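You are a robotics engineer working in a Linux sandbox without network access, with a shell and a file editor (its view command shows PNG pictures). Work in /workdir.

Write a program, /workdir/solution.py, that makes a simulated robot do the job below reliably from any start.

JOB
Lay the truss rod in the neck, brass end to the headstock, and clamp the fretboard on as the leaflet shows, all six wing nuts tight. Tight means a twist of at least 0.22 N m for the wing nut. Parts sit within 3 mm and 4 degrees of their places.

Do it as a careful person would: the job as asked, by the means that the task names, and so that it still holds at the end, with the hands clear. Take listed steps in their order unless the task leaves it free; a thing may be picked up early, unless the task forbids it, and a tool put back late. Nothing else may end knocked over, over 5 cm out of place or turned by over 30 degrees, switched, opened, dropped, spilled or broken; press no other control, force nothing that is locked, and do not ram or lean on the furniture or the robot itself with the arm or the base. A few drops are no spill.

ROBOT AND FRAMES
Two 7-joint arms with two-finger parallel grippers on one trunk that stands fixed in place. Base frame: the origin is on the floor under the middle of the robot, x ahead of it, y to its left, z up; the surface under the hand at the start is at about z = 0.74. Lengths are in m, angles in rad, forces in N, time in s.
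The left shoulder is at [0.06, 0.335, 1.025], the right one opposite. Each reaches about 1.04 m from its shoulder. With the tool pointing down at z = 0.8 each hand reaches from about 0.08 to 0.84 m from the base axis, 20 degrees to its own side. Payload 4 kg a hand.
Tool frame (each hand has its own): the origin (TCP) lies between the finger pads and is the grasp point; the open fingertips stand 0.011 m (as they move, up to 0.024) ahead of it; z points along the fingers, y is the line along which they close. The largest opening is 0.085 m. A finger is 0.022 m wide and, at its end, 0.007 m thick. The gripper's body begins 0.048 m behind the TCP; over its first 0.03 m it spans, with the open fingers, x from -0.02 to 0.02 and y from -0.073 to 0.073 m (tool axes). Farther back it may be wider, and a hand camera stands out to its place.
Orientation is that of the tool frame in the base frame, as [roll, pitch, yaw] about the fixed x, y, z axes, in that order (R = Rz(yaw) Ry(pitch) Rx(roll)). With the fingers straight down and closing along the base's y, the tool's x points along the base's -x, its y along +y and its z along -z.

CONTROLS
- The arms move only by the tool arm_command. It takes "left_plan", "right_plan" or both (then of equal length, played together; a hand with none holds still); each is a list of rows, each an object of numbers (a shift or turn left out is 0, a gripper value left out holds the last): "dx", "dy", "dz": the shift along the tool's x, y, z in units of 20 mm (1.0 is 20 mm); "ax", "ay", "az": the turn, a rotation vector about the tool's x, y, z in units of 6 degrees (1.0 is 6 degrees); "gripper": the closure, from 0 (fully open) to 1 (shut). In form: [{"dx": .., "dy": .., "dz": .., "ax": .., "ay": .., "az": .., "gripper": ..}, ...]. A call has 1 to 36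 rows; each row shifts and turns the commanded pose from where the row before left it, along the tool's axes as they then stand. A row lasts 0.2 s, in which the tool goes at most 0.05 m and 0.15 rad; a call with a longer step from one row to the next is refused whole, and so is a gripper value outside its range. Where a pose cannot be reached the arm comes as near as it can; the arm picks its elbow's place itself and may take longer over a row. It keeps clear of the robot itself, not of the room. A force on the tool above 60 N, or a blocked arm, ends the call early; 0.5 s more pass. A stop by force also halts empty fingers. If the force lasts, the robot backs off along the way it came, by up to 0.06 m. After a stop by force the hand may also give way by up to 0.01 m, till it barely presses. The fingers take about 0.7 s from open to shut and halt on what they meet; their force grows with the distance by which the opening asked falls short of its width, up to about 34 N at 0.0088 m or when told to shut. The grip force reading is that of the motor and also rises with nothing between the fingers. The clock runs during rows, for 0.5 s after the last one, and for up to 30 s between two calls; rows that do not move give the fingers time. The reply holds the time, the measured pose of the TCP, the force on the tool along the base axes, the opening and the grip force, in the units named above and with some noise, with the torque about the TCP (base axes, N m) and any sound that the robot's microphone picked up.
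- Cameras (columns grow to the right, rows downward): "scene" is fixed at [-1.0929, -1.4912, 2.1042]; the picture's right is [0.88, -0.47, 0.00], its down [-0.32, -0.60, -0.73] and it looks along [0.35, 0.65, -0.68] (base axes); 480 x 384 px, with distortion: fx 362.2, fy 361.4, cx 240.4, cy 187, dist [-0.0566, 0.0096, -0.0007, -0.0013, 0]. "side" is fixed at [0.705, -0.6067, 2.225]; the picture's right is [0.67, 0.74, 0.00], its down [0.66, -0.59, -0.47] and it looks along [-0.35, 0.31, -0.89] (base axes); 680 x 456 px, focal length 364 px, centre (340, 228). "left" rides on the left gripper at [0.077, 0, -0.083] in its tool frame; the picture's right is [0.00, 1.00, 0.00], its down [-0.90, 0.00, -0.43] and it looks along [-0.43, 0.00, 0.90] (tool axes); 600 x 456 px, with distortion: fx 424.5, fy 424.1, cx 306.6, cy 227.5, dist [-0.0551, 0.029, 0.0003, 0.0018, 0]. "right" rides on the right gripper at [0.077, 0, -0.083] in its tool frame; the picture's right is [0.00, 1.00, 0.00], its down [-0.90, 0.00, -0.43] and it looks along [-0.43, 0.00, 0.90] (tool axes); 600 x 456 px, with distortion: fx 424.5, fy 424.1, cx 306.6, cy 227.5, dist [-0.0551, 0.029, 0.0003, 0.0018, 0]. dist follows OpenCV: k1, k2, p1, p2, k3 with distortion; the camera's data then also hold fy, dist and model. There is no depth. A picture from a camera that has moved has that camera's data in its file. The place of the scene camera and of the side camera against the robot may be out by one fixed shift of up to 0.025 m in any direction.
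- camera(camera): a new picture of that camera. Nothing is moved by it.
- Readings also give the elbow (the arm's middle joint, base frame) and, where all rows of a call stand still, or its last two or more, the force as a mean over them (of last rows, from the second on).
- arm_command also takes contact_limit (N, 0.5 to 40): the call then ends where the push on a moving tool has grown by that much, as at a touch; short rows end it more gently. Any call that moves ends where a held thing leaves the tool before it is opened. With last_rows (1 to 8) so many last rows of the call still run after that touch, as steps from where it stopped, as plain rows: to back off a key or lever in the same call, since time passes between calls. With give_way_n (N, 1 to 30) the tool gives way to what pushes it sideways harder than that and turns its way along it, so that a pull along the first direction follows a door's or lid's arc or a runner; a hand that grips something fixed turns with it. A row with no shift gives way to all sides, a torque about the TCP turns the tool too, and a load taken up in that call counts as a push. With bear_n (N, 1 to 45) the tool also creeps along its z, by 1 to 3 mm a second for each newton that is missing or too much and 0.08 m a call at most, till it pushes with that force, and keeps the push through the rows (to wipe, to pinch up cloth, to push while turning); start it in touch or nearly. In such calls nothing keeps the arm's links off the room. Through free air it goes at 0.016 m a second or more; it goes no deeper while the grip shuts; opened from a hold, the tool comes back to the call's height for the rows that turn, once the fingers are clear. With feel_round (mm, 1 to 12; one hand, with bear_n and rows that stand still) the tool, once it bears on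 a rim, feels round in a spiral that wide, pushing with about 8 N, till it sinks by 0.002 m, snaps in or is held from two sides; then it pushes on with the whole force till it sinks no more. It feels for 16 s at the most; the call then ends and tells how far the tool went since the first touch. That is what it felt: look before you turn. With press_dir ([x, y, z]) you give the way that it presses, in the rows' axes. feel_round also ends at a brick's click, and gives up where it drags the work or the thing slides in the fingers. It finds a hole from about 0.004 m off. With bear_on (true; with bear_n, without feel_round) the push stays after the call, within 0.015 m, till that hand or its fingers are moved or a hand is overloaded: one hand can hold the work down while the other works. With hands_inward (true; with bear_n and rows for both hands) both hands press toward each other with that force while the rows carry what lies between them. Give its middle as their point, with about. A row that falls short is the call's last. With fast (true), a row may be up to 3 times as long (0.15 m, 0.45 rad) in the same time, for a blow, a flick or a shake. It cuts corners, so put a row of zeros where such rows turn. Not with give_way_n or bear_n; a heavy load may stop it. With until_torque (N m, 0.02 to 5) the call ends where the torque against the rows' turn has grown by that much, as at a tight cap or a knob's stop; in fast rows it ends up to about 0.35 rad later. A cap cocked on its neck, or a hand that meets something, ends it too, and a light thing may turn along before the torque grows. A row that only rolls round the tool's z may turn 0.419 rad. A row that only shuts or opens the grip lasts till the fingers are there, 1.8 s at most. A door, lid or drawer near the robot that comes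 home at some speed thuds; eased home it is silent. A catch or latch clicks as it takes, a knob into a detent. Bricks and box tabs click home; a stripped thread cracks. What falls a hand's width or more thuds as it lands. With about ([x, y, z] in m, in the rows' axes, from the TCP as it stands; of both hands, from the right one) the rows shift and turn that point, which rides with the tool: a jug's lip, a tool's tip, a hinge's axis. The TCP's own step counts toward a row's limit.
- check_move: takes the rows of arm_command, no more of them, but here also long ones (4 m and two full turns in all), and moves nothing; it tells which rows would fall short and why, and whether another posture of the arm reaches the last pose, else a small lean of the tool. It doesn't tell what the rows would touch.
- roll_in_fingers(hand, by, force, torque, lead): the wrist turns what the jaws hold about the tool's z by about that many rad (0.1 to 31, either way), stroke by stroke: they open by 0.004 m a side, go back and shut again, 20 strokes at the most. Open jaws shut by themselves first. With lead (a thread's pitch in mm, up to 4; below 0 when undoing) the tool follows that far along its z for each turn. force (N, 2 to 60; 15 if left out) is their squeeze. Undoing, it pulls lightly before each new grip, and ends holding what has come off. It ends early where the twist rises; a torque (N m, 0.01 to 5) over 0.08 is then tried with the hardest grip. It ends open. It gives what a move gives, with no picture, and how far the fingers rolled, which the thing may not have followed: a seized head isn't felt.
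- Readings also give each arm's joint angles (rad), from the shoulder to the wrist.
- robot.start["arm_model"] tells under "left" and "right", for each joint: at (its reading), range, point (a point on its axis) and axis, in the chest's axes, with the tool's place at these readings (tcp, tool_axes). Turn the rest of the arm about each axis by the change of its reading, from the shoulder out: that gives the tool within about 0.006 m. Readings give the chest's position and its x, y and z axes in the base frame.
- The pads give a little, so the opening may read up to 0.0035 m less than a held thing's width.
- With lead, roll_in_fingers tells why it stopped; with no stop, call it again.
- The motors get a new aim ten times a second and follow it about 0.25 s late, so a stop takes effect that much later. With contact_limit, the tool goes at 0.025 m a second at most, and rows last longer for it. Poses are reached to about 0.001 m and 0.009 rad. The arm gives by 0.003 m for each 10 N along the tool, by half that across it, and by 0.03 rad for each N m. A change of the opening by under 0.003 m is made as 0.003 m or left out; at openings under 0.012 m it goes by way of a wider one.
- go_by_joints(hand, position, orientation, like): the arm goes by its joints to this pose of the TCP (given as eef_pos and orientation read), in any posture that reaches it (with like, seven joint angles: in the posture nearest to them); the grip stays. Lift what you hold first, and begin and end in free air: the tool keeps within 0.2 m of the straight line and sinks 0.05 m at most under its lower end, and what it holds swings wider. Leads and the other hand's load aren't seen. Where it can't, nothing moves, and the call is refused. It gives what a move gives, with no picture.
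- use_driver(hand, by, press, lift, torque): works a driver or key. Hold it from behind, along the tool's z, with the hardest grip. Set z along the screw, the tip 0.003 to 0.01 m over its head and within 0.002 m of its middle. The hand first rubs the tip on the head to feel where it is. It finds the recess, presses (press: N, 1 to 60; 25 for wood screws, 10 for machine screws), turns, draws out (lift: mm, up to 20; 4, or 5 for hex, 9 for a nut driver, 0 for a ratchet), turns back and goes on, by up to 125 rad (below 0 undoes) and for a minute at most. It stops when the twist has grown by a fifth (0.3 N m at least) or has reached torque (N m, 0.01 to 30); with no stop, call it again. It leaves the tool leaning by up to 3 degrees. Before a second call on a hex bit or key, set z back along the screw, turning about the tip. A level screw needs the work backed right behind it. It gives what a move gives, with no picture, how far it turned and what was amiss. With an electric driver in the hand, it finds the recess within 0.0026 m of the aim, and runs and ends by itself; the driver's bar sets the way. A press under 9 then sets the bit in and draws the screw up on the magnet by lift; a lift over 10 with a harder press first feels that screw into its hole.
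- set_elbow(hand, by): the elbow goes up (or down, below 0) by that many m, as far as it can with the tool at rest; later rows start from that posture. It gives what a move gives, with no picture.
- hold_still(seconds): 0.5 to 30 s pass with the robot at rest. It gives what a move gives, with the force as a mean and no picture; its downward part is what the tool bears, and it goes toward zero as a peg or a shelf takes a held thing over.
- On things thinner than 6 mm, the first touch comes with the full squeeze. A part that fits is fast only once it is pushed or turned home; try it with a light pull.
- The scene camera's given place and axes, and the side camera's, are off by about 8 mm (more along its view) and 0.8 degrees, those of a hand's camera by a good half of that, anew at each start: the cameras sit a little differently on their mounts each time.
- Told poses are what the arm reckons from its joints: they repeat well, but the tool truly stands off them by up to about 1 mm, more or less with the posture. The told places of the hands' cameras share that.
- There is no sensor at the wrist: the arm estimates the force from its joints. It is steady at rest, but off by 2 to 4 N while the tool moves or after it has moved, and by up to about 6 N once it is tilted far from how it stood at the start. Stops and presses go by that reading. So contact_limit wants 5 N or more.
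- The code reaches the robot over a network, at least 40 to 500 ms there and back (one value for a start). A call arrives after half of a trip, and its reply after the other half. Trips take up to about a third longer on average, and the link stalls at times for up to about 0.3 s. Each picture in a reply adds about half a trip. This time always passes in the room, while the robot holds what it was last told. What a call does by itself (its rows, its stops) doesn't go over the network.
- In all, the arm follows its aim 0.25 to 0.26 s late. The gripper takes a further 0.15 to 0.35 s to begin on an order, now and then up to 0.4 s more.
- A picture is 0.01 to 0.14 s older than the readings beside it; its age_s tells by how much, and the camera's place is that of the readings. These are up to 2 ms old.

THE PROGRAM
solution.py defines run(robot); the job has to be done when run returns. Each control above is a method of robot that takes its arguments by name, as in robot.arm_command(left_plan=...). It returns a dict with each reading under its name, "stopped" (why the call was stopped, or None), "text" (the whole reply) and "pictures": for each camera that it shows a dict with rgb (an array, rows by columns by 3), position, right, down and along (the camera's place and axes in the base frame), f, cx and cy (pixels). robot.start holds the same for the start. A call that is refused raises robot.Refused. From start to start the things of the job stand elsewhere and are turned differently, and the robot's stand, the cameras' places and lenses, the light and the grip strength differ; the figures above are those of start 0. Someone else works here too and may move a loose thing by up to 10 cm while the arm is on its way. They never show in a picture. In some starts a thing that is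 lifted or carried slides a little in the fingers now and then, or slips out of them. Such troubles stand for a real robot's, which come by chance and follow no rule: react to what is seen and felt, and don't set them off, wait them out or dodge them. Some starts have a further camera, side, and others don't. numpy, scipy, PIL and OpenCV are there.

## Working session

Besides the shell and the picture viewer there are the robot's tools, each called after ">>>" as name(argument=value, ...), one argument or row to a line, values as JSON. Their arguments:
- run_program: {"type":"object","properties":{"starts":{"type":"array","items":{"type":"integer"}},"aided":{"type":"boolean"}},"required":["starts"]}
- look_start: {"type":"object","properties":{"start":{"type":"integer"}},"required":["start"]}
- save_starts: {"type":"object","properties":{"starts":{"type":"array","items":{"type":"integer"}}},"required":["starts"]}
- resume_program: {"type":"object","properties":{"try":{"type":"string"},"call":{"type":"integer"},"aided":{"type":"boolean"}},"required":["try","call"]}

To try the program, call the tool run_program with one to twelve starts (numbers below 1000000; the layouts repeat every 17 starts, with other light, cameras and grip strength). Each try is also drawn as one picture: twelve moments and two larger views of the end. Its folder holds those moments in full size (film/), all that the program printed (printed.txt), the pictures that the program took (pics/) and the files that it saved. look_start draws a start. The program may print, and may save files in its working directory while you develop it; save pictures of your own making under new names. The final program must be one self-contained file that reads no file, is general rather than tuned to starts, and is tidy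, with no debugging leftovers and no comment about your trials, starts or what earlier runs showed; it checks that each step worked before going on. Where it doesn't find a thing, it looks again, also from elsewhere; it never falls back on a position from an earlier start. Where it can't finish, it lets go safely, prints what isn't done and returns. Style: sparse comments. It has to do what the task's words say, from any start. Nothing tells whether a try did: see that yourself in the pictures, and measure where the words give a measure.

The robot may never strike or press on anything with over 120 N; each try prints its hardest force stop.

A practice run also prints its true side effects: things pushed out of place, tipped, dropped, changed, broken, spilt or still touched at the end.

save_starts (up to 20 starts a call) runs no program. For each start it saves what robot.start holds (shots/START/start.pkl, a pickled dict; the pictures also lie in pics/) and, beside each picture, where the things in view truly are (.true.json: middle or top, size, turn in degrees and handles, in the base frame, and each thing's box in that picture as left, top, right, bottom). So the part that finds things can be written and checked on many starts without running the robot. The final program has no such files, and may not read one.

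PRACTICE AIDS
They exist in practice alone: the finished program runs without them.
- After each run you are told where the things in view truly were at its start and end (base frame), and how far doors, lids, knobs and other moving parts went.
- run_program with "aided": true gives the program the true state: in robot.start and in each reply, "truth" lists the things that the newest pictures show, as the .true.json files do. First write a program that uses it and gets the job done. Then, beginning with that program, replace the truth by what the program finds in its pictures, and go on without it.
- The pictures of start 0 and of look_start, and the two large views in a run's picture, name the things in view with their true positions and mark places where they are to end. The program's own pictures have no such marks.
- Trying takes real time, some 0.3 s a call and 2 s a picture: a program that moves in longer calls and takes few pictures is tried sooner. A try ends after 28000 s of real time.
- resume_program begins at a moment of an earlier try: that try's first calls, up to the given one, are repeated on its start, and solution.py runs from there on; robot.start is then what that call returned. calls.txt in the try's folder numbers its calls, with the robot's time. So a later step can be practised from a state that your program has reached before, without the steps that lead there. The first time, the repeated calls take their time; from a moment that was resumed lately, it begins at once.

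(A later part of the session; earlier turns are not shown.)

```bash
cd /workdir && cat src/g_handle.py src/h_job.py
```

```text
# ---------------------------------------------------------------- taking and setting down

Grip = namedtuple("Grip", "cost pinch pose in_hand opening")
Plan = namedtuple("Plan", "cost arm grip hover goal")
HOVER = 45.0


def lined_up(in_hand, pinch):
    """How a thing lies in the hand once the jaws have centred it and turned it into line."""
    axis = in_hand[:3, :3] @ pinch.axis
    axes = swing(axis, Y * np.sign(axis[1])) @ in_hand[:3, :3]
    return frame(carry(in_hand, pinch.point) * (1, 0, 1) - axes @ pinch.point, axes)


def grips(thing, pinches):
    """Ways to take a thing. With a skew or a roll the jaws turn it into line as they close."""
    part = thing.part
    for pinch in pinches:
        point, axis = carry(thing.pose, pinch.point), thing.pose[:3, :3] @ pinch.axis
        if abs(axis[2]) > pinch.slope:
            continue
        for flip, lean, roll in itertools.product((1, -1), part.leans, part.rolls):
            y = flip * unit(axis * (1, 1, 0))
            axes = rot(np.cross(y, Z) * roll) @ rot(y * lean) @ np.c_[np.cross(Z, y), y, -Z]
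            low = -np.sign(axes[2, 0]) * 11
            pad = np.array([low * min(1, pinch.cornered + abs(lean) / (65 * DEG)), 0, fingertip(pinch.width)])
            for (rank, depth), skew in itertools.product(enumerate(pinch.depths), both_ways(pinch.skews)):
                place = point - axes @ pad - Z * (depth + axes[2, 0] * (low - pad[0]))
                touches = (point + np.outer((1, -1), axis) * pinch.width / 2 - place) @ axes
                if np.abs(touches[:, 0]).max() > 9 or touches[:, 2].max() > pad[2] - 2:
                    continue
                turned = frame(point, rot(Z * skew)) @ frame(place - point, axes)
                cost = pinch.cost + 0.4 * rank + abs(lean) + 3 * abs(skew) + 4 * abs(roll) + 2 * abs(axis[2])
                opening = (pinch.width + 22 * abs(np.sin(skew))) / np.cos(skew) + part.spare
                yield Grip(cost, pinch, turned, lined_up(inv(frame(place, axes)) @ thing.pose, pinch), min(opening, OPEN))


def tilt_of(pose):
    return angle_between(pose[:3, 2], Z)


class Handler(Cell):
    def plan(self, thing, goals, pinches=None, arms=None, lean=63 * DEG, start=None):
        """The easiest grip that takes a thing from where it lies, or from start, to one of the goals."""
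        others, thing = self.boxes([thing]), thing if start is None else Thing(thing.part, start)
        around, with_it = Obstacles(others), Obstacles(others + thing.boxes)
        options = [(grip.cost + arm.strain(grip.pose), arm, grip) for grip in grips(thing, pinches or thing.part.pinches)
                   if min(angle_between(goal[:3, :3] @ grip.in_hand[2, :3], -Z) for goal in goals[:2]) < lean
                   for arm in arms or self.arms if arm.reaches(grip.pose)]
        plans = []
        for cost, arm, grip in sorted(options, key=lambda option: option[0]):
            if len(plans) > 10 or plans and cost > min(plan.cost for plan in plans):
                break
            wide, shut = hand_clouds(round(grip.opening)), hand_clouds(round(grip.pinch.width))
            if around.gap(shut, grip.pose, 1) < 0.9 or with_it.gap(wide, grip.pose, 1) < 0.9:
                continue
            ways = [way for way in (-grip.pose[:3, 2] * HOVER, Z * HOVER) if arm.reaches(shifted(grip.pose, way), 0.6)
                    and all(with_it.gap(wide, shifted(grip.pose, way * k / 8), 2) > min(0.9 * k, 1.9) for k in range(1, 9))]
            ends = [(arm.strain(tool) + lean_of(tool) + 0.1 * norm(goal[:3, 3] - goals[0][:3, 3]) / 100, tool, goal)
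                    for goal in goals for tool in [goal @ inv(grip.in_hand)]
                    if ways and arm.reaches(tool) and arm.reaches(shifted(tool, Z * HOVER))]
            for more, tool, goal in sorted(ends, key=lambda end: end[0])[:12]:
                if around.gap(hand_clouds(round(grip.pinch.width + 7)), tool, 1) > 0.9:
                    tight = sum(6 - around.gap(wide, shifted(pose, Z * 5), 6) for pose in (grip.pose, tool))
                    plans.append(Plan(cost + more + 0.15 * tight, arm, grip, shifted(grip.pose, ways[0]), goal))
                    break
        return min(plans, key=lambda plan: plan.cost, default=None)

    def cover(self, thing):
        """What may hide some of a thing."""
        return [box.grown(-1.5) for box in self.boxes([thing])[1:]]

    def locate(self, thing):
        """Look at a thing from near by."""
        part, point = thing.part, thing.middle
        arm = self.nearest(point)
        if part is NUT:
            views = self.inspect(arm, point, 175, (0, 0.6), [thing])
            pose, share = fit_nut(views, point, self.level, self.leaflet)
        else:
            views = self.inspect(arm, point, 400 if part.long else 190, (0.55, 0.55) if part is PIN else (0.1,), [thing, *self.loose(BOARD)])
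            pose, share = fit_flat(views, part, thing.pose, 6, 6, 2 * DEG, self.cover(thing))
        if share < 0.4:
            raise Trouble(f"the {part.name} is not where it was")
        thing.pose, thing.vague = pose, False

    def take(self, thing, plan):
        arm, grip, part = plan.arm, plan.grip, thing.part
        self.clear_for(arm)
        self.travel(arm, plan.hover, opening=grip.opening)
        view = arm.look()
        pose, share = refine([view], part.edges, thing.pose, (1, 1, 0.3, 0, 0, 0.02), self.cover(thing), (6, 3, 2), frame(thing.middle))
        if share < 0.35:
            raise Trouble(f"the {part.name} has moved")
        sunk = Z * (BORE * 2 - grip.pinch.depths[0]) * grip.pinch.cornered
        target, thing.pose = shifted(pose @ inv(thing.pose) @ grip.pose, -sunk), pose
        near = shifted(target, (plan.hover - grip.pose)[:3, 3] * 0.2)
        if arm.play(arm.route([near], step=15) + arm.line(near, target, step=4), contact_limit=14):
            arm.move(plan.hover)
            raise Trouble(f"the fingers met something on their way to the {part.name}")
        arm.jaws(0)
        if not grip.pinch.width - 5 < arm.opening < grip.pinch.width + 4:
            width = arm.opening
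            arm.jaws(grip.opening)
            arm.move(plan.hover)
            raise Trouble(f"the jaws closed to {width:.0f} mm on the {part.name}")
        arm.load, arm.in_hand = thing, lined_up(inv(arm.tool) @ shifted(target, sunk) @ grip.in_hand, grip.pinch)
        arm.origin = arm.tool @ arm.in_hand
        arm.move(shifted(arm.aim, Z * HOVER), step=15)

    def let_go(self, arm):
        arm.jaws(min(arm.opening + 9, OPEN))
        arm.load = None
        arm.move(shifted(arm.aim, Z * HOVER), step=20)

    def set_down(self, arm, goal):
        tool = goal @ inv(arm.in_hand)
        self.travel(arm, shifted(tool, Z * 30))
        arm.move(shifted(tool, Z * 6), step=12)
        arm.feel(-Z * 7.5)
        self.let_go(arm)

    def free_spots(self, thing, room, count=3):
        """Clear places on the bench between the robot and the jig."""
        middle = carry(self.jig, (0, 0, 0))
        spots = np.array([(x, y, self.level) for x in np.arange(middle[0] - 220, middle[0] - 110, 20) for y in range(-300, 301, 25)])
        gaps = Obstacles(self.boxes([thing])[1:]).distances(spots + Z * 5).min(0)
        cost = np.abs(spots[:, 1]) / 150 + np.abs(spots[:, 0] - 390) / 150 + 3 * np.maximum(1 - gaps / room, 0)
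        chosen = []
        for spot in spots[np.argsort(cost)]:
            if all(norm(spot - other) > 70 for other in chosen):
                chosen.append(spot)
        return chosen[:count]

    def stand_up(self, nut):
        """Set a nut upright in front of the jig, or lay it there so that this can be done next."""
        spots, yaws = self.free_spots(nut, 90), np.arange(0, 360, 30) * DEG
        upright = [flat(*spot, yaw) for spot in spots for yaw in yaws]
        plan = self.plan(nut, upright)
        if not plan:
            lying = [flat(*spot, yaw) @ frame(Y * 10 + Z * 8.5, rot(X * np.pi / 2)) for spot in spots[:2] for yaw in yaws]
            later = [(plan.cost, k) for k, pose in enumerate(lying) for plan in [self.plan(nut, upright, BY_TIPS, start=pose)] if plan]
            turned = frame(Z * 10, rot(Z * np.pi)) @ frame(-Z * 10)
            plan = next(filter(None, (self.plan(nut, [lying[k], lying[k] @ turned]) for _, k in sorted(later))), None)
        if not plan:
            raise Trouble("a wing nut can't be taken where it lies")
        self.take(nut, plan)
        self.set_down(plan.arm, plan.goal)


# ---------------------------------------------------------------- the job

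# The jaws are pried open this far on a nut's hub once it resists with about 0.6 N m.
PRIED = 18.5


class Job(Handler):
    def on_neck(self, x, y, z, pitch=0.0, yaw=0.0):
        return self.jig @ frame((x, y, z), rot(Z * yaw) @ rot(Y * pitch))

    def choose(self, part, place):
        """The loose part that lies best for a place."""
        things = self.loose(part)
        if not things:
            raise Trouble(f"no loose {part.name} is to be seen")
        return min(things, key=lambda thing: norm(thing.middle - place) + 1000 * sum(norm(thing.middle - spot) < 20 for spot in self.tried))

    def nuts_near(self, thing, within):
        cloud = carry(thing.pose, thing.part.cloud)
        gaps = [(Obstacles(nut.boxes).distances(cloud).min(), k) for k, nut in enumerate(self.loose(NUT)) if nut is not thing]
        return [self.loose(NUT)[k] for gap, k in sorted(gaps) if gap < within]

    def prepare(self, thing, goals, **limits):
        """Plan to take a thing to a goal. Wing nuts that are in the way are set aside first."""
        for nut in self.nuts_near(thing, 25):
            if nut.vague:
                self.locate(nut)
        for _ in range(3):
            on_top = [nut for nut in self.nuts_near(thing, 2) if thing.part is not NUT and nut.pose[2, 3] > self.level + 9]
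            plan = None if on_top else self.plan(thing, goals, **limits)
            if plan:
                return plan
            for nut in (on_top or self.nuts_near(thing, 25))[:1]:
                self.stand_up(nut)
                self.locate(thing)
        raise Trouble(f"the {thing.part.name} can't be taken where it lies")

    def fetch(self, part, goals, height, drop=1.5):
        """Take a part and hold it at that height over the goal that suits best. The fingers stop short by drop."""
        goals = [self.jig @ goal for goal in goals]
        thing = self.choose(part, goals[0][:3, 3])
        self.tried.append(thing.middle)
        self.locate(thing)
        plan = self.prepare(thing, [shifted(goal, Z * drop) for goal in goals])
        for board in self.loose(BOARD) if part is PIN else ():
            place = thing.pose[:3, 3]
        self.take(thing, plan)
        for board in self.loose(BOARD) if part is PIN else ():
            self.pins_in_board = [top for top in self.pins_in_board if norm(carry(board.pose, top) - place) > 15]
        goal = shifted(plan.goal, -Z * drop)
        self.travel(plan.arm, shifted(goal, Z * height) @ inv(plan.arm.in_hand))
        return plan.arm, goal

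    def measure(self, arm):
        """Find how a load lies in the hand, with the other hand's camera as well. Returns how far it has slid."""
        thing, part, other = arm.load, arm.load.part, self.arms[arm is self.left]
        if part.long:
            end = carry(thing.pose, X * 190 * np.sign(-arm.side * thing.pose[1, 0]))
            views = self.inspect(other, end, 170, (0.75, 0), [thing])
        else:
            views = self.inspect(other, thing.middle, 200, (0.9,), [thing], arm.tool[:3, 0])
        views.append(arm.look())
        hidden = arm.boxes[len(HAND_BODY)::4] + [box.placed(self.jig) for box in STUD_BOXES]
        pads, turn = arm.tool @ frame(Z * (fingertip(arm.opening) - 4)), min(10 / norm(part.cloud).max(), 0.4)
        starts = (thing.pose, search(views, part.edges, thing.pose, (9, 0, 9, 0, turn, 0), hidden, pads))
        fits = [refine(views, part.edges, start, (2, 0.3, 2, 0.003, turn / 2, 0.004), hidden, about=pads) for start in starts]
        pose, share = fits[int(fits[1][1] > fits[0][1] + 0.05)]
        slid = part.apart(pose, thing.pose)
        print('   measure', part.name, len(views), 'views', [round(f[1], 2) for f in fits], 'slid %.1f' % slid, difference(inv(pads) @ pose, inv(pads) @ thing.pose) * [1, 1, 1, 57, 57, 57])
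        if share < 0.35:
            raise Trouble(f"the {part.name} is not seen in the hand")
        if slid > 2 or part not in (PIN, NUT):
            thing.pose, arm.in_hand = pose, inv(arm.tool) @ pose
        return slid

    def put(self, part, goals, entry, drop=1.5):
        """Lower a part onto its pins or into its hole, which it meets at the height entry over its goal."""
        arm, goal = self.fetch(part, goals, entry + 10, drop)
        for _ in range(3):
            self.measure(arm)
            tool = goal @ inv(arm.in_hand)
            short = max(0, carry(goal, part.cloud)[:, 2].min() + 1 - carry(tool, hand_clouds(round(arm.opening))[0])[:, 2].min())
            arm.move(shifted(tool, Z * (entry + 3)), step=5)
            if part.long:
                arm.square_up(shifted(tool, Z * (entry + 3)))
            arm.feel(-Z * (entry + 4 - short), 8)
            for width in (2, 4, None):
                if arm.tool[2, 3] - tool[2, 3] < short + 0.25 * entry:
                    return self.leave(arm, goal)
                if width:
                    arm.feel_round(width)
            arm.move(shifted(tool, Z * (entry + 10)), step=5)
        raise Trouble(f"the {part.name} does not go down")

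    def leave(self, arm, goal):
        """Let go of a load and look from the side whether it lies in its place."""
        thing, part = arm.load, arm.load.part
        self.let_go(arm)
        thing.pose = goal
        views = self.inspect(arm, goal[:3, 3], 380 if part.long else 200, (0.6,), [thing], self.jig[:3, 0] * part.long)
        hidden = [box.placed(self.jig) for box in STUD_BOXES] + [box.placed(shifted(self.jig, -Z * 3.5)) for box in JIG_BOXES]
        pose, share = refine(views, part.edges, goal, (1, 0.5, 3, 0.002, 0.01, 0.003), hidden)
        off = part.apart(pose, goal)
        print('   check', part.name, round(share, 2), round(off, 2), difference(pose, goal) * [1, 1, 1, 57, 57, 57])
        if share < 0.4 or off > 3.5:
            raise Trouble(f"the {part.name} does not lie in its place")
        thing.fitted = True

    def lay_rod(self):
        arm, goal = self.fetch(ROD, [frame(X * np.mean(CHANNEL[:2]))], 24, 9)
        self.measure(arm)

        def tool(x, z, pitch):
            return self.on_neck(CHANNEL[0] + x, 0, z, -pitch * DEG) @ frame((212.5, 0, 9)) @ inv(arm.in_hand)

        arm.move(tool(5, 3, 1.5), step=5)
        arm.square_up(tool(5, 3, 1.5))
        along, across = self.jig[:3, :2].T
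        arm.slide([across * y - Z * z for y, z in ((0, 2), (0, 4), (1, 5), (0, 5), (-1, 5), (-1, 6), (0, 6), (0, 7))])
        arm.slide([-along * x for x in (2, 4, 5, 6)])
        arm.play([shifted(tool(-0.5, -4, pitch), across * y)
                  for pitch, y in zip(np.linspace(1.4, 0.2, 12), itertools.cycle((0, 0.8, 0, -0.8)))], contact_limit=10)
        arm.feel(-Z * 2.5)
        self.leave(arm, goal)

    def start_nut(self, stud):
        """Stand a nut up, put it on a stud and turn it till it has taken the thread."""
        top = carry(self.jig, stud)
        arm, nut = self.nearest(top), self.choose(NUT, top)
        self.tried.append(nut.middle)
        for _ in range(4):
            self.locate(nut)
            goals = [self.on_neck(*stud, yaw=yaw * DEG) for yaw in range(0, 360, 30)]
            plan = tilt_of(nut.pose) < 0.1 and self.plan(nut, goals, [BY_HUB], [arm], DEG)
            if plan:
                break
            self.stand_up(nut)
        else:
            raise Trouble("a wing nut can't be stood up")
        self.take(nut, plan)
        axes = hand_axes(arm.bearing(top) + 2.55)
        tool = frame(top - axes @ arm.in_hand[:3, 3], axes)
        self.travel(arm, shifted(tool, Z * 15))
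        if self.measure(arm) > 2.5:
            raise Trouble("a wing nut has slid in the fingers")
        tool = frame(top - axes @ arm.in_hand[:3, 3], axes)
        arm.move(shifted(tool, Z * 3), step=5)
        arm.feel(-Z * 9, 8)
        print('   nut on stud', nut.pose[:3, 3] - top, arm.force)
        if nut.pose[2, 3] - top[2] > -2:
            arm.feel_round(2)
            print('   felt round', nut.pose[:3, 3] - top, arm.force)
        self.clear_for(arm)
        if arm.play(arm.turning(5.1, 0.3, nut.pose[:3, 3]), bear_n=6):
            print('   START TURN STOPPED')
        height = nut.pose[2, 3]
        print('   turned', nut.pose[:3, 3] - top, arm.force)
        arm.slide([Z * z for z in (1, 2, 3, 4, 4)])
        print('   pulled', nut.pose[:3, 3] - top, arm.force)
        if nut.pose[2, 3] > height + 2:
            raise Trouble("a wing nut does not take the thread")
        arm.slide([-Z * 2.5] * 2)
        arm.load, nut.fitted = None, True
        nut.pose = flat(*top[:2], top[2] - LEAD_IN - PITCH * 5.1 / (2 * np.pi), heading(nut.pose))
        self.nuts.append(nut)

    def stroke(self, nut, pace):
        """Take a nut on its stud by the hub and turn it by up to half a turn. Returns whether it is tight."""
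        arm, seat = self.nearest(nut.middle), self.jig[2, 3] + BAR_TOP
        bearing = arm.bearing(nut.middle)
        ahead = 1.0 + wrap(heading(nut.pose) - bearing - 1.0, np.pi)
        tool = frame(carry(nut.pose, Z * (2.5 + fingertip(BY_HUB.width))), hand_axes(bearing + ahead))
        if norm(arm.aim[:3, 3] - tool[:3, 3]) > 6:
            self.clear_for(arm)
            self.travel(arm, shifted(tool, Z * 25), opening=50)
            arm.move(tool, step=8)
        poses = [arm.aim, *arm.turning(-arm.side * (arm.twist(arm.aim) - arm.twist(tool))), tool]
        arm.play([*poses, tool], [1 - 50 / OPEN] * len(poses) + [1])
        if not 12 < arm.opening < 30:
            raise Trouble(f"the jaws closed to {arm.opening:.0f} mm on a wing nut")

        def turned():
            return wrap(heading(tool) - heading(arm.tool) - 2) + 2

        room = min(np.pi, ahead + 2.4)
        if arm.opening < PRIED and arm.play(arm.turning(room, pace), until_torque=0.55):
            for _ in range(8):
                if arm.opening > PRIED or turned() > ahead + 2.5:
                    break
                arm.play(arm.turning(0.12))
        tight = arm.opening > PRIED
        nut.pose = flat(*nut.pose[:2, 3], max(nut.pose[2, 3] - PITCH * turned() / (2 * np.pi), seat), heading(arm.tool) + 0.55 * tight)
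        if pace < 0.3 or tight: print('   stroke: turned %.2f T %.2f opening %.1f height %.1f' % (turned(), arm.reading('ft_torque')[2], arm.opening, nut.pose[2, 3] - seat))
        return tight

    def release(self, nut):
        arm = self.nearest(nut.middle)
        arm.jaws(50)
        arm.move(shifted(arm.aim, Z * 25))

    def run_down(self):
        """Turn the newest nut down till it is just clear of its bar, so that the bar stays level."""
        nut = self.nuts[-1]
        for _ in range(14):
            if nut.pose[2, 3] < self.jig[2, 3] + BAR_TOP + PITCH / 2 or self.stroke(nut, 0.39):
                break
        self.release(nut)

    def tighten(self, index):
        nut = self.nuts[index]
        tight = any(self.stroke(nut, 0.2) for _ in range(12))
        self.release(nut)
        if not tight:
            raise Trouble("a wing nut does not get tight")

    def steps(self):
        step = functools.partial

        def places(point, yaws):
            return [flat(*point, yaw * DEG) for yaw in yaws]

        yield "laying the truss rod", self.lay_rod
        for hole in PIN_HOLES:
            yield "setting the locating pins", step(self.put, PIN, places(hole + Z * PIN_TOP, range(0, 360, 15)), 30 - PIN_TOP)
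        yield "laying the fretboard", step(self.put, FRETBOARD, places(Z * 6, [0]), PIN_TOP, 8)
        yield "laying the caul", step(self.put, CAUL, places(Z * 30, [0, 180]), PIN_TOP - 6)
        for x in STUDS[::2, 0]:
            yield "laying the clamp bars", step(self.put, BAR, places((x, 0, BAR_TOP), [90, -90]), STUD_TOP - 30)
        for stud in STUDS:
            yield "screwing on the wing nuts", step(self.start_nut, stud)
            yield "screwing on the wing nuts", self.run_down
        for index in (3, 2, 1, 0, 5, 4, 3, 2, 1, 0):
            yield "tightening the wing nuts", step(self.tighten, index)

    def recover(self):
        """Empty the hands and look at the whole bench again."""
        for arm in self.arms:
            if arm.load and arm.opening > 2:
                arm.move(shifted(arm.aim, Z * 30), step=10)
                self.set_down(arm, arm.origin)
            arm.load = None
        self.take_stock(self.survey())

    def attempt(self, step, tries=3):
        self.tried = []
        for _ in range(tries):
            try:
                return step()
            except Trouble as trouble:
                print(f"Trying again: {trouble}.")
            self.recover()
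        step()


def run(robot):
    job = Job(robot)
    job.nuts = []
    steps = list(job.steps())
    try:
        job.set_up()
        while steps:
            job.attempt(steps[0][1])
            steps.pop(0)
    except Trouble as trouble:
        print(f"Stopped: {trouble}. Not done: {', '.join(dict.fromkeys(name for name, _ in steps))}.")
    for arm in job.arms:
        job.park(arm)
```

```bash
cd /workdir && for f in build ed go rec off t20 kin t32 vs; do echo "#### $f"; cat dev/$f.py; done
```

```text
#### build
import glob,sys,base64,pickle
s=''.join(open(f).read() for f in sorted(glob.glob('/workdir/src/*.py')))
open('/workdir/dev/sol.py','w').write(s)
if len(sys.argv)>1:
    if sys.argv[1]!='final':
        s+='\n\nSTATE=None\n'
        for a in sys.argv[1:]:
            if a.endswith('.pkl'):
                b=open(a,'rb').read(); s+='STATE=%r\n'%base64.b64encode(b); print('resume at call',pickle.loads(b)['calls'])
            elif '=' in a: s+=a+'\n'
            else: s+=open('/workdir/dev/'+a).read()
    open('/workdir/solution.py','w').write(s)
#### ed
def sub(p,*pairs):
    s=open(p).read()
    for a,b in zip(pairs[::2],pairs[1::2]):
        assert s.count(a)==1,(p,a,s.count(a)); s=s.replace(a,b)
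    open(p,'w').write(s)
def cut(p,a,b,new):
    s=open(p).read(); i=s.index(a); j=len(s) if b is None else s.index(b,i); open(p,'w').write(s[:i]+new+s[j:])
#### go
LAST=globals().get('LAST',99)
def run(robot):
    import traceback
    try:
        if STATE: job=restore(Job,robot)
        else:
            job=Job(robot); job.nuts=[]; job.set_up()
        steps=list(job.steps())[getattr(job,'step_no',0):LAST]
        try:
            while steps:
                job.attempt(steps[0][1]); steps.pop(0)
        except Trouble as trouble:
            print('STOPPED',trouble,len(steps))
        for arm in job.arms: job.park(arm)
        print('END t=%.0f calls %d'%(job.readings['t'],CALLS[0]))
    except Exception as e:
        print(traceback.format_exc()); print('STOPPED crash',repr(e))
#### rec
import pickle,base64,time as _time
np.set_printoptions(precision=2,suppress=True,linewidth=200)
import builtins as _b
say=_b.print
def print(*a,**k):
    with open('log.txt','a') as f: _b.print(*a,file=f)
    if str(a[0]).startswith(('Trying','STOPPED','END','>')): say(*[str(x)[:110] for x in a],'[%d]'%CALLS[0])
def dump(name,views,**kw):
    pickle.dump(dict(views=[dict({k:x for k,x in v.__dict__.items() if k not in('arm','rgb')},png=cv2.imencode('.png',v.rgb)[1],arm=v.arm.name) for v in views],
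      arms={v.arm.name:dict(base=v.arm.base,mount=v.arm.mount,bench_colour=v.arm.bench_colour) for v in views},**kw),open(name+'.pkl','wb'))
CALLS=[0]; CELL=[None]; PICS=[]
_call,_look,_init=Cell.call,Arm.look,Cell.__init__
def _count(self,control,**a):
    CALLS[0]+=1; r=_call(self,control,**a)
    if r and not (('until_torque' in a or a.get('contact_limit',99)<10) and ('as much as was asked' in str(r) or 'amount asked' in str(r))): print('   [%d] stopped: %s'%(CALLS[0],str(r)[:130]))
    if 'sound' in self.report or 'thud' in self.report: print('   [%d] SOUND'%CALLS[0],[l[:100] for l in self.report.split('\n') if 'sound' in l or 'thud' in l])
    return r
def _seen(self):
    CALLS[0]+=1; v=_look(self); v.call=CALLS[0]
    dump('v%04d'%CALLS[0],[v],jig=self.cell.jig,things=[(t.part.name,t.pose,t.fitted) for t in self.cell.things],loads={a.name:(a.load.part.name,a.in_hand,a.tool,a.opening) for a in self.cell.arms if a.load})
    return v
Cell.call,Arm.look=_count,_seen
PARTS={p.name:p for p in globals().values() if isinstance(p,Part)} if False else None
def _parts(): return {p.name:p for p in list(globals().values()) if isinstance(p,Part)}
def _enc(x):
    if isinstance(x,Box): return ('#box',x.half,x.pose)
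    if isinstance(x,Thing): return ('#thing',dict(x.__dict__,part=x.part.name))
    if isinstance(x,list): return [_enc(y) for y in x]
    return x
def _dec(x):
    if isinstance(x,list): return [_dec(y) for y in x]
    if isinstance(x,tuple) and len(x) and isinstance(x[0],str):
        if x[0]=='#box': return Box(-x[1],x[1],x[2])
        if x[0]=='#thing':
            t=Thing(_parts()[x[1]['part']],None); t.__dict__.update(dict(x[1],part=t.part)); return t
    return x
def checkpoint(c,name):
    c.call('hold_still',seconds=0.5)
    if hasattr(c,'nuts'): c.nut_index=[c.things.index(n) for n in c.nuts]
    d=dict(cell={k:_enc(v) for k,v in c.__dict__.items() if k not in('robot','readings','left','right','arms','report')},calls=CALLS[0],
      arms={a.name:dict({k:v for k,v in a.__dict__.items() if k not in('cell','load')},load=c.things.index(a.load) if a.load else None) for a in c.arms})
    pickle.dump(d,open('ck_%s.pkl'%name,'wb'))
def restore(cls,robot):
    d=pickle.loads(base64.b64decode(STATE)); c=cls.__new__(cls); c.robot=robot; c.readings=dict(robot.start); c.report=''
    c.__dict__.update({k:_dec(v) for k,v in d['cell'].items()}); CALLS[0]=d['calls']
    for n,a in d['arms'].items():
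        arm=Arm.__new__(Arm); arm.moves=3; arm.__dict__.update(a); arm.cell=c; arm.load=None if a['load'] is None else c.things[a['load']]; setattr(c,n,arm)
    if hasattr(c,'nut_index'): c.nuts=[c.things[k] for k in c.nut_index]
    c.arms=(c.left,c.right); return c
def truth(c,word):
    return [(np.round(np.array(t['centre'])*1000).tolist(),t['yaw'],t['tilt'],t['foot_top_z']) for t in c.readings.get('truth',[]) if word in t['name']]
def desc(p): return '%s yaw %.1f tilt %.1f'%(p[:3,3],heading(p)/DEG,tilt_of(p)/DEG)
_take=Handler.take
def _take2(self,thing,plan):
    g=plan.grip; tg=plan.goal@inv(g.in_hand)
    print('  [%d] take %s %s %s: width %.0f open %.0f lean %.0f twist %.1f stretch %.0f cost %.1f -> goal lean %.0f twist %.1f'%(CALLS[0],thing.part.name,desc(thing.pose),plan.arm.name,g.pinch.width,g.opening,lean_of(g.pose)/DEG,plan.arm.twist(g.pose),plan.arm.stretch(g.pose),plan.cost,lean_of(tg)/DEG,plan.arm.twist(tg)),flush=True)
    _take(self,thing,plan); print('     got width %.1f'%plan.arm.opening)
Handler.take=_take2
VERBOSE=globals().get('VERBOSE',0)
_play=Arm.play
def _play2(self,poses,closures=None,**o):
    r=_play(self,poses,closures,**o)
    if r=='the arm fell short' or VERBOSE>0 or self.wound_up:
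        print('   [%d] %s rows %d %s -> %s lean %.0f miss %s joints %s elbow %s F %s'%(CALLS[0],self.name,len(poses),o,self.tool[:3,3],lean_of(self.tool)/DEG,difference(self.tool,poses[-1])*[1,1,1,57,57,57],self.reading('joint angles'),self.reading('elbow'),self.force))
        if r=='the arm fell short' and 0: print('      ',self.cell.report[:400].split('\n')[0])
    return r
Arm.play=_play2
_attempt=Job.attempt
STEP=[0]
def _attempt2(self,step,*a,**k):
    name=getattr(step,'func',step).__name__; self.step_no=getattr(self,'step_no',0)
    if name!='tighten' and name!='run_down': checkpoint(self,'%02d'%self.step_no)
    print('## step',self.step_no,name,'call',CALLS[0],'t=%.0f'%self.readings['t'],flush=True)
    r=_attempt(self,step,*a,**k); self.step_no+=1; return r
Job.attempt=_attempt2
_feel,_round=Arm.feel,Arm.feel_round
def _round2(self,*a,**k):
    b=self.tool[:3,3]; r=_round(self,*a,**k); print('   [%d] felt round: moved %s'%(CALLS[0],self.tool[:3,3]-b)); return r
Arm.feel_round=_round2
#### off
import sys,pickle,glob,json,time; sys.path.insert(0,'/workdir/dev')
from sol import *
import sol
np.set_printoptions(precision=2,suppress=True,linewidth=200)
class FakeRobot:
    def __init__(s): s.start=pickle.load(open('/workdir/shots/0/start.pkl','rb'))
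def load(f,c=None):
    d=pickle.load(open(f,'rb'))
    if c is None:
        c=Cell(FakeRobot())
        for n,a in d['arms'].items(): getattr(c,n).__dict__.update(a)
    vs=[]
    for v in d['views']:
        w=View.__new__(View); w.__dict__.update(v); w.rgb=cv2.imdecode(v['png'],1); w.arm=getattr(c,v['arm']); vs.append(w)
    return c,vs,d
def draw(view,items,scale=1,crop=None):
    """items: (shape,pose[,colour])"""
    im=cv2.resize(view.rgb[...,::-1].copy(),None,fx=scale,fy=scale,interpolation=cv2.INTER_CUBIC)
    for it in items:
        for t in traces([view],it[0],it[1],2):
            for uv,a in zip(t.uv,t.agreement(it[1])):
                p=(uv+.5)*scale-.5
                cv2.circle(im,(int(p[0]*16),int(p[1]*16)),12,(0,255,0) if a>.5 else (255,0,255),-1,cv2.LINE_AA,4)
    if crop is not None:
        p,h=crop; u,v=np.int32(view.project(np.array([p]))[0]*scale); h=int(h*scale)
        im=cv2.copyMakeBorder(im,h,h,h,h,0); u=int(np.clip(u,0,600*scale)); v=int(np.clip(v,0,456*scale)); im=im[v:v+2*h,u:u+2*h]
    return im
def sheet(ims,out,cols):
    h=max(i.shape[0] for i in ims); w=max(i.shape[1] for i in ims)
    M=np.zeros(((len(ims)+cols-1)//cols*h,min(cols,len(ims))*w,3),np.uint8)
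    for k,i in enumerate(ims):
        r,c=divmod(k,cols); M[r*h:r*h+i.shape[0],c*w:c*w+i.shape[1]]=i
    cv2.imwrite('/workdir/view/'+out,M)
def groups(views,shape,pose,key,reach=4):
    G={}
    for t in traces(views,shape,pose,reach):
        m=t.misses(pose); P=carry(pose,t.points); 
        e=t.edges; out=np.where((((t.view.camera[:3,3]-P)@pose[:3,:3]*e.face).sum(1)>0)[:,None],e.beyond,e.face)
        g=((t.view.project(carry(pose,t.points+out*.1))-t.uv)*t.across).sum(1)*10
        for k in range(len(m)):
            if t.weight[k]>.5 and g[k]>.5*424/norm(P[k]-t.view.camera[:3,3]): G.setdefault(key(pick(e,k)),[]).append(-m[k]/g[k])
    return {k:(round(float(np.median(v)),2),len(v)) for k,v in sorted(G.items(),key=str) if len(v)>2}
def ortho(view,pose,x0,x1,y0,y1,s,grid=10):
    xs,ys=np.meshgrid(np.arange(x0,x1,1/s),np.arange(y1,y0,-1/s)); P=carry(pose,np.c_[xs.ravel(),ys.ravel(),0*xs.ravel()])
    uv=view.project(P).reshape(*xs.shape,2).astype(np.float32)
    im=cv2.remap(view.rgb,uv[...,0],uv[...,1],cv2.INTER_CUBIC)[...,::-1].copy()
    for x in range(-(-x0//grid)*grid,x1,grid):
        for y in range(-(-y0//grid)*grid,y1,grid): cv2.circle(im,(int((x-x0)*s),int((y1-y)*s)),2 if x==0 or y==0 else 1,(0,0,255),-1)
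    return im
#### t20
from off import *
import base64
def unpack(f):
    import sol
    src=open('/workdir/dev/rec.py').read()
    ns=dict(sol.__dict__); ns['STATE']=base64.b64encode(open(f,'rb').read())
    a=src.index('def _parts'); b=src.index('def truth')
    exec('import pickle,base64\nCALLS=[0]\n'+src[a:b],ns)
    return ns['restore'](sol.Job,FakeRobot())
if __name__=='__main__':
    c=unpack('runs/011_start5/ck_setup.pkl')
    rod=c.loose(ROD)[0]; print(rod.pose); print(c.leaflet[0].pose, c.jig)
    for t in c.things: print(t.part.name,t.pose[:3,3],heading(t.pose)/DEG)
    around=Obstacles(c.boxes([rod])); goal=c.on_neck(9.6,0,0)
    for g in list(grips(rod,ROD.pinches))[:42]:
        if c.left.reaches(g.pose):
            print(g.pose[:3,3],g.pose[:3,2],g.pose[:3,0],[round(around.gap([cl],g.pose),1) for cl in hand_clouds(18)],around.gap(hand_clouds(13),goal@inv(g.in_hand)))
#### kin
# purely kinematic stand-in for planning tests
from t20 import *
def set_pose(c,arm,tool,opening=None):
    told=inv(arm.base)@tool; arm.told_aim=told
    c.readings[arm.name+'_eef_pos']=told[:3,3]/1000; c.readings[arm.name+'_orientation']=Rotation.from_matrix(told[:3,:3]).as_euler('xyz')
    j=list(c.readings[arm.name+'_joint angles']); j[6]=arm.twist(tool); j[0]=0; c.readings[arm.name+'_joint angles']=j
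    if opening is not None: c.readings[arm.name+'_width']=opening/1000
    if arm.load: arm.load.pose=tool@arm.in_hand
def kin(ck):
    c=unpack(ck)
    for a in c.arms: set_pose(c,a,a.aim,(1-a.closure)*85)
    def play(self,poses,closures=None,**o):
        op=None if closures is None else (1-closures[-1])*85
        set_pose(self.cell,self,poses[-1],op)
    Arm.play=play
    def look(self):
        v=View.__new__(View); v.arm=self; v.told=self.told; v.opening=self.opening; return v
    Arm.look=look
    return c
def hold(c,thing,plan):
    a=plan.arm; a.load,a.in_hand=thing,plan.grip.in_hand; set_pose(c,a,plan.grip.pose,plan.grip.pinch.width)
#### t32
from kin import *
from collections import Counter
def why(c,thing,goals):
    others=c.boxes([thing]); around,with_it=Obstacles(others),Obstacles(others+thing.boxes); R=Counter()
    for g in grips(thing,thing.part.pinches):
        for arm in c.arms:
            if not arm.reaches(g.pose): R['reach']+=1; continue
            wide,shut=hand_clouds(round(g.opening)),hand_clouds(round(g.pinch.width))
            if around.gap(shut,g.pose,1)<.9 or with_it.gap(wide,g.pose,1)<.9:
                k=[i for i,b in enumerate(others+thing.boxes) if min(Obstacles([b]).gap(wide,g.pose,1),Obstacles([b]).gap(shut,g.pose,1) if i<len(others) else 1)<.9]
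                R['hit %s'%k]+=1; continue
            ways=[w for w in (-g.pose[:3,2]*HOVER,Z*HOVER) if arm.reaches(shifted(g.pose,w),.6)]
            if not ways: R['hover reach']+=1; continue
            if not [w for w in ways if all(with_it.gap(wide,shifted(g.pose,w*k/8),2)>min(.9*k,1.9) for k in range(1,9))]: R['way hit']+=1; continue
            tools=[t for goal in goals for t in [goal@inv(g.in_hand)] if arm.reaches(t) and arm.reaches(shifted(t,Z*HOVER))]
            if not tools: R['goal reach']+=1; continue
            R['ok' if any(around.gap(hand_clouds(32),t,1)>.9 for t in tools) else 'goal hit']+=1
    return dict(R.most_common(9))
for s,ck,x in ((25,'07',150),(18,'05',-150),(22,'05',-150),(23,'05',-150)):
    c=kin(f'runs/037_start{s}/ck_{ck}.pkl'); print(s,len(c.fixtures),[(t.part.name[:4],t.pose[:2,3].round(),t.vague) for t in c.things if not t.fitted])
    goals=[c.on_neck(x,0,43.5,yaw=y*DEG) for y in (90,-90)]
    b=c.loose(BAR)[0] if s==25 else min(c.loose(BAR),key=lambda t:norm(t.middle-goals[0][:3,3]))
    print(b.pose[:3,3],why(c,b,goals))
#### vs
# usage: vs.py run out.png cols scale call[:x,y,z,half]...   (point in the jig frame)
import os; os.chdir('/workdir')
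from off import *
run,out,cols,scale=sys.argv[1],sys.argv[2],int(sys.argv[3]),float(sys.argv[4])
run=glob.glob(f'runs/{run}*')[0] if not os.path.isdir(run) else run
items=sys.argv[5:] or [os.path.basename(f)[1:5] for f in sorted(glob.glob(run+'/v*.pkl'))]
ims=[]
P={p.name:p for p in sol.__dict__.values() if isinstance(p,Part)}
for it in items:
    mark=it.endswith('+'); it=it.rstrip('+')
    n,*crop=it.split(':'); c,vs,d=load(f'{run}/v{int(n):04d}.pkl')
    cr=None
    if crop:
        a=[float(x) for x in crop[0].split(',')]; cr=(carry(d['jig'],a[:3]),a[3])
    things=[(P[k].edges,p) for k,p,f in d['things']] if mark else []
    im=draw(vs[0],things,scale,cr).copy(); cv2.putText(im,n,(4,16),0,.55,(0,255,255),2); ims.append(im)
sheet(ims,out,cols); print(items)
```

```bash
cd /workdir && cat dev/x2.py; ls runs | tail -20; for d in $(ls -d runs/* | tail -4); do echo "== $d"; cat $d/printed.txt | cut -c1-600 | head -30; cat $d/log.txt 2>/dev/null| cut -c1-600 | head -20; done
```

```text
def rows_of(arm,poses):
    rows,before=[],arm.aim
    for pose in poses:
        step,before=inv(before)@pose,pose
        rows.append(dict(zip(("dx","dy","dz","ax","ay","az"),np.r_[step[:3,3]/20,rotvec(step)/(6*DEG)].tolist())))
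    return rows
_move=Arm.move
N=[0]
def _move2(self,*goals,**k):
    poses=self.route(goals,step=80,turn=0.25)
    if len(poses)>5:
        t=self.cell.readings['t']; r=self.cell.robot.check_move(**{self.name+'_plan':rows_of(self,poses[:36])}); CALLS[0]+=1
        N[0]+=1
        if N[0]==1: print(list(r.keys()),{k:v for k,v in r.items() if k not in self.cell.readings})
        print('CHECK',self.name,len(poses),repr(r['text'][:420]),r.get('stopped'))
    _move(self,*goals,**k)
Arm.move=_move2
def run(robot):
    job=restore(Job,robot); job.tried=[]
    try: job.start_nut(STUDS[1])
    except Trouble as t: print('Trying',t)
032_start26
032_start27
032_start28
033_start17
034_start17
035_start17
036_start17
037_start18
037_start19
037_start20
037_start21
037_start22
037_start23
037_start24
037_start25
037_start26
037_start27
037_start28
037_start29
038_start21
== runs/037_start27
Trying again: the wing nut is not where it was. [137]
Trying again: the left hand was stopped on its way: the arm fell short. [228]
Trying again: no loose clamp bar is to be seen. [238]
Trying again: no loose clamp bar is to be seen. [248]
STOPPED no loose clamp bar is to be seen 23 [258]
END t=569 calls 259 [259]
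## step 0 lay_rod call 36 t=76
  [38] take truss rod [761.66 237.84 748.7 ] yaw 91.2 tilt 0.0 left: width 6 open 18 lean 0 twist 1.4 stretch 710 cost 1.1 -> goal lean 0 twist 1.0
     got width 6.1
   measure truss rod 3 views [np.float64(0.85), np.float64(0.85)] slid 2.2 [ 1.04  0.07 -1.56  0.   -0.07  0.18]
   check truss rod 0.77 1.5 [ 0.3   0.93  0.92 -0.02 -0.    0.09]
## step 1 put call 68 t=135
  [73] take pin [ 582.18 -335.83  780.97] yaw 92.8 tilt 0.0 right: width 5 open 17 lean 0 twist 0.0 stretch 527 cost 0.5 -> goal lean 0 twist -0.0
     got width 4.8
   measure pin 2 views [np.float64(0.88), np.float64(0.88)] slid 1.1 [ 0.09  0.11 -1.03 -0.    0.46 -0.  ]
   check pin 1.0 0.27 [ 0.03 -0.2   0.18  0.01  0.    0.  ]
## step 2 put call 90 t=180
  [94] take pin [ 584.61 -391.73  780.8 ] yaw 92.8 tilt 0.0 right: width 5 open 17 lean 8 twist -0.1 stretch 488 cost 1.1 -> goal lean 8 twist -0.0
     got width 4.8
   measure pin 1 views [np.float64(0.5), np.float64(0.5)] slid 0.8 [-0.4   0.05 -0.35  0.   -0.57 -0.  ]
   check pin 0.98 0.52 [ 0.46 -0.16  0.04 -0.03 -0.05 -0.  ]
## step 3 put call 108 t=220
  [111] take fretboard [690.07 275.44 762.64] yaw 94.3 tilt 0.0 left: width 50 open 60 lean 0 twist 1.4 stretch 640 cost 0.8 -> goal lean 0 twist 0.9
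     got width 50.0
   measure fretboard 3 views [np.float64(0.85), np.float64(0.85)] slid 1.5 [ 0.2  -0.03 -0.1   0.04  0.08  0.34]
   check fretboard 0.96 1.59 [ 1.18 -0.12  0.85  0.02  0.02  0.05]
== runs/037_start28
Trying again: the right hand was stopped on its way: the arm fell short. [117]
Trying again: the right hand was stopped on its way: the arm fell short. [143]
Trying again: the right hand was stopped on its way: the arm fell short. [169]
STOPPED the right hand was stopped on its way: the arm fell short 27 [195]
END t=487 calls 198 [198]
## step 0 lay_rod call 36 t=84
  [38] take truss rod [757.57 320.31 748.35] yaw 88.2 tilt 0.0 left: width 6 open 18 lean 0 twist 1.6 stretch 699 cost 1.1 -> goal lean 0 twist 1.2
     got width 6.0
   measure truss rod 3 views [np.float64(0.54), np.float64(0.54)] slid 2.0 [-0.21 -0.16 -1.2   0.01  0.21  0.06]
   check truss rod 0.77 0.71 [-0.21 -0.34  0.19 -0.11  0.    0.03]
## step 1 put call 60 t=140
  [69] take pin [ 578.97 -247.14  780.86] yaw 95.1 tilt 0.0 right: width 5 open 17 lean 0 twist -0.1 stretch 532 cost 0.5 -> goal lean 0 twist 0.1
     got width 4.8
   measure pin 2 views [np.float64(0.87), np.float64(0.91)] slid 1.9 [ 0.95  0.12 -1.57 -0.01 -1.59 -0.  ]
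   check pin 1.0 0.52 [ 0.17 -0.33 -0.36  0.06  0.03  0.  ]
## step 2 put call 86 t=191
  [90] take pin [ 584.41 -302.77  780.65] yaw 95.1 tilt 0.0 right: width 5 open 17 lean 24 twist -0.3 stretch 401 cost 1.5 -> goal lean 24 twist -0.1
     got width 4.8
   measure pin 2 views [np.float64(0.94), np.float64(0.94)] slid 1.4 [ 0.    0.05 -1.3  -0.    1.8  -0.  ]
   check pin 1.0 1.31 [ 0.05 -0.08 -1.31  0.01  0.02  0.  ]
## step 3 put call 107 t=236
  [110] take fretboard [691.27 345.24 762.96] yaw 92.9 tilt 0.0 left: width 50 open 60 lean 0 twist 1.5 stretch 635 cost 0.8 -> goal lean 0 twist 1.1
     got width 49.9
   [117] right rows 15 {} -> [ 513.34 -270.45  926.97] lean 11 miss [ -49.8  -169.4    34.88   -4.47   -5.97   13.09] joints [ 0.73  1.26  1.89  1.62  1.87 -2.05 -3.06] elbow [ 0.37 -0.07  1.15] F [-0.8 -1.3  1.1]
Trying again: the right hand was stopped on its way: the arm fell short.
== runs/037_start29
Trying again: the left hand was stopped on its way: stopped in row 5 (left hand): the held thing left the tool [114]
Trying again: the fretboard does not lie in its place. [152]
Trying again: no loose fretboard is to be seen. [161]
STOPPED no loose fretboard is to be seen 27 [171]
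END t=418 calls 172 [172]
## step 0 lay_rod call 36 t=82
  [38] take truss rod [766.66 198.83 749.12] yaw 90.4 tilt 0.0 left: width 6 open 18 lean 0 twist 1.4 stretch 721 cost 1.3 -> goal lean 0 twist 0.9
     got width 5.9
   measure truss rod 3 views [np.float64(0.93), np.float64(0.93)] slid 1.2 [ 0.2   0.19 -0.45  0.    0.04  0.21]
   [55] stopped: stopped in row 12 (left hand): the force on the tool changed by as much as was asked; the commanded pose now lies on the row's lin
   check truss rod 0.77 1.06 [0.02 0.66 0.29 0.13 0.   0.06]
## step 1 put call 62 t=138
  [67] take pin [ 594.26 -372.36  780.52] yaw 91.6 tilt 0.0 right: width 5 open 17 lean 0 twist 0.1 stretch 541 cost 0.5 -> goal lean 0 twist 0.1
     got width 5.0
   measure pin 2 views [np.float64(0.76), np.float64(0.74)] slid 1.5 [ 0.77 -0.03 -0.52  0.    1.15  0.  ]
   [79] felt round: moved [  0.1  -0.5 -10.8]
   check pin 1.0 0.68 [-0.02  0.16 -0.66  0.    0.    0.  ]
## step 2 put call 85 t=204
  [89] take pin [ 595.76 -427.97  780.53] yaw 91.6 tilt 0.0 right: width 5 open 17 lean 0 twist -0.1 stretch 549 cost 0.9 -> goal lean 0 twist 0.0
     got width 5.0
   measure pin 2 views [np.float64(0.62), np.float64(0.71)] slid 2.2 [ 1.44 -0.06 -1.59  0.    0.1  -0.  ]
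   check pin 1.0 1.12 [ 0.02 -0.49 -1.   -0.03 -0.03 -0.  ]
## step 3 put call 106 t=251
  [109] take fretboard [702.83 203.55 763.28] yaw 92.6 tilt 0.0 left: width 50 open 60 lean 0 twist 1.3 stretch 665 cost 0.8 -> goal lean 0 twist 0.9
   [114] stopped: stopped in row 5 (left hand): the held thing left the tool; the commanded pose is now the measured one
== runs/038_start21
Trying the left hand was stopped on its way: the arm fell short [325]
['stopped', 'text', 'every row is in reach', 'pictures'] {'every row is in reach': ''}
CHECK right 10 'every row is in reach' None
CHECK right 6 'every row is in reach' None
  [277] take wing nut [ 727.86 -122.67  748.42] yaw 105.7 tilt 90.0 right: width 39 open 51 lean 10 twist -0.0 stretch 661 cost 1.0 -> goal lean 10 twist 1.0
CHECK right 10 'every row is in reach' None
     got width 38.7
CHECK right 12 'every row is in reach' None
CHECK right 6 'every row is in reach' None
  [294] take wing nut [394.57 -85.5  748.09] yaw 179.7 tilt 90.0 left: width 38 open 50 lean 54 twist 1.2 stretch 374 cost 2.6 -> goal lean 36 twist 0.7
CHECK right 13 'every row is in reach' None
CHECK left 15 'every row is in reach' None
     got width 38.4
CHECK left 9 'every row is in reach' None
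CHECK left 14 'every row is in reach' None
CHECK right 10 'every row is in reach' None
  [315] take wing nut [397.65  -1.8  739.87] yaw -29.9 tilt 0.0 right: width 17 open 29 lean 0 twist 1.8 stretch 477 cost 0.8 -> goal lean 0 twist 0.0
CHECK right 10 'every row is in reach' None
     got width 16.8
CHECK right 8 'every row is in reach' None
CHECK left 23 'left hand would fall short: row 16, 17, 18, 19, 20, 21, 22, 23 (row 16: the arm would meet the other arm; short by 0.009 m and 0.052 rad; no clear posture reaches the last pose from here; it does with the tool turned by [-0.209, -0.035, -0.157] rad about the base axes)' None
```

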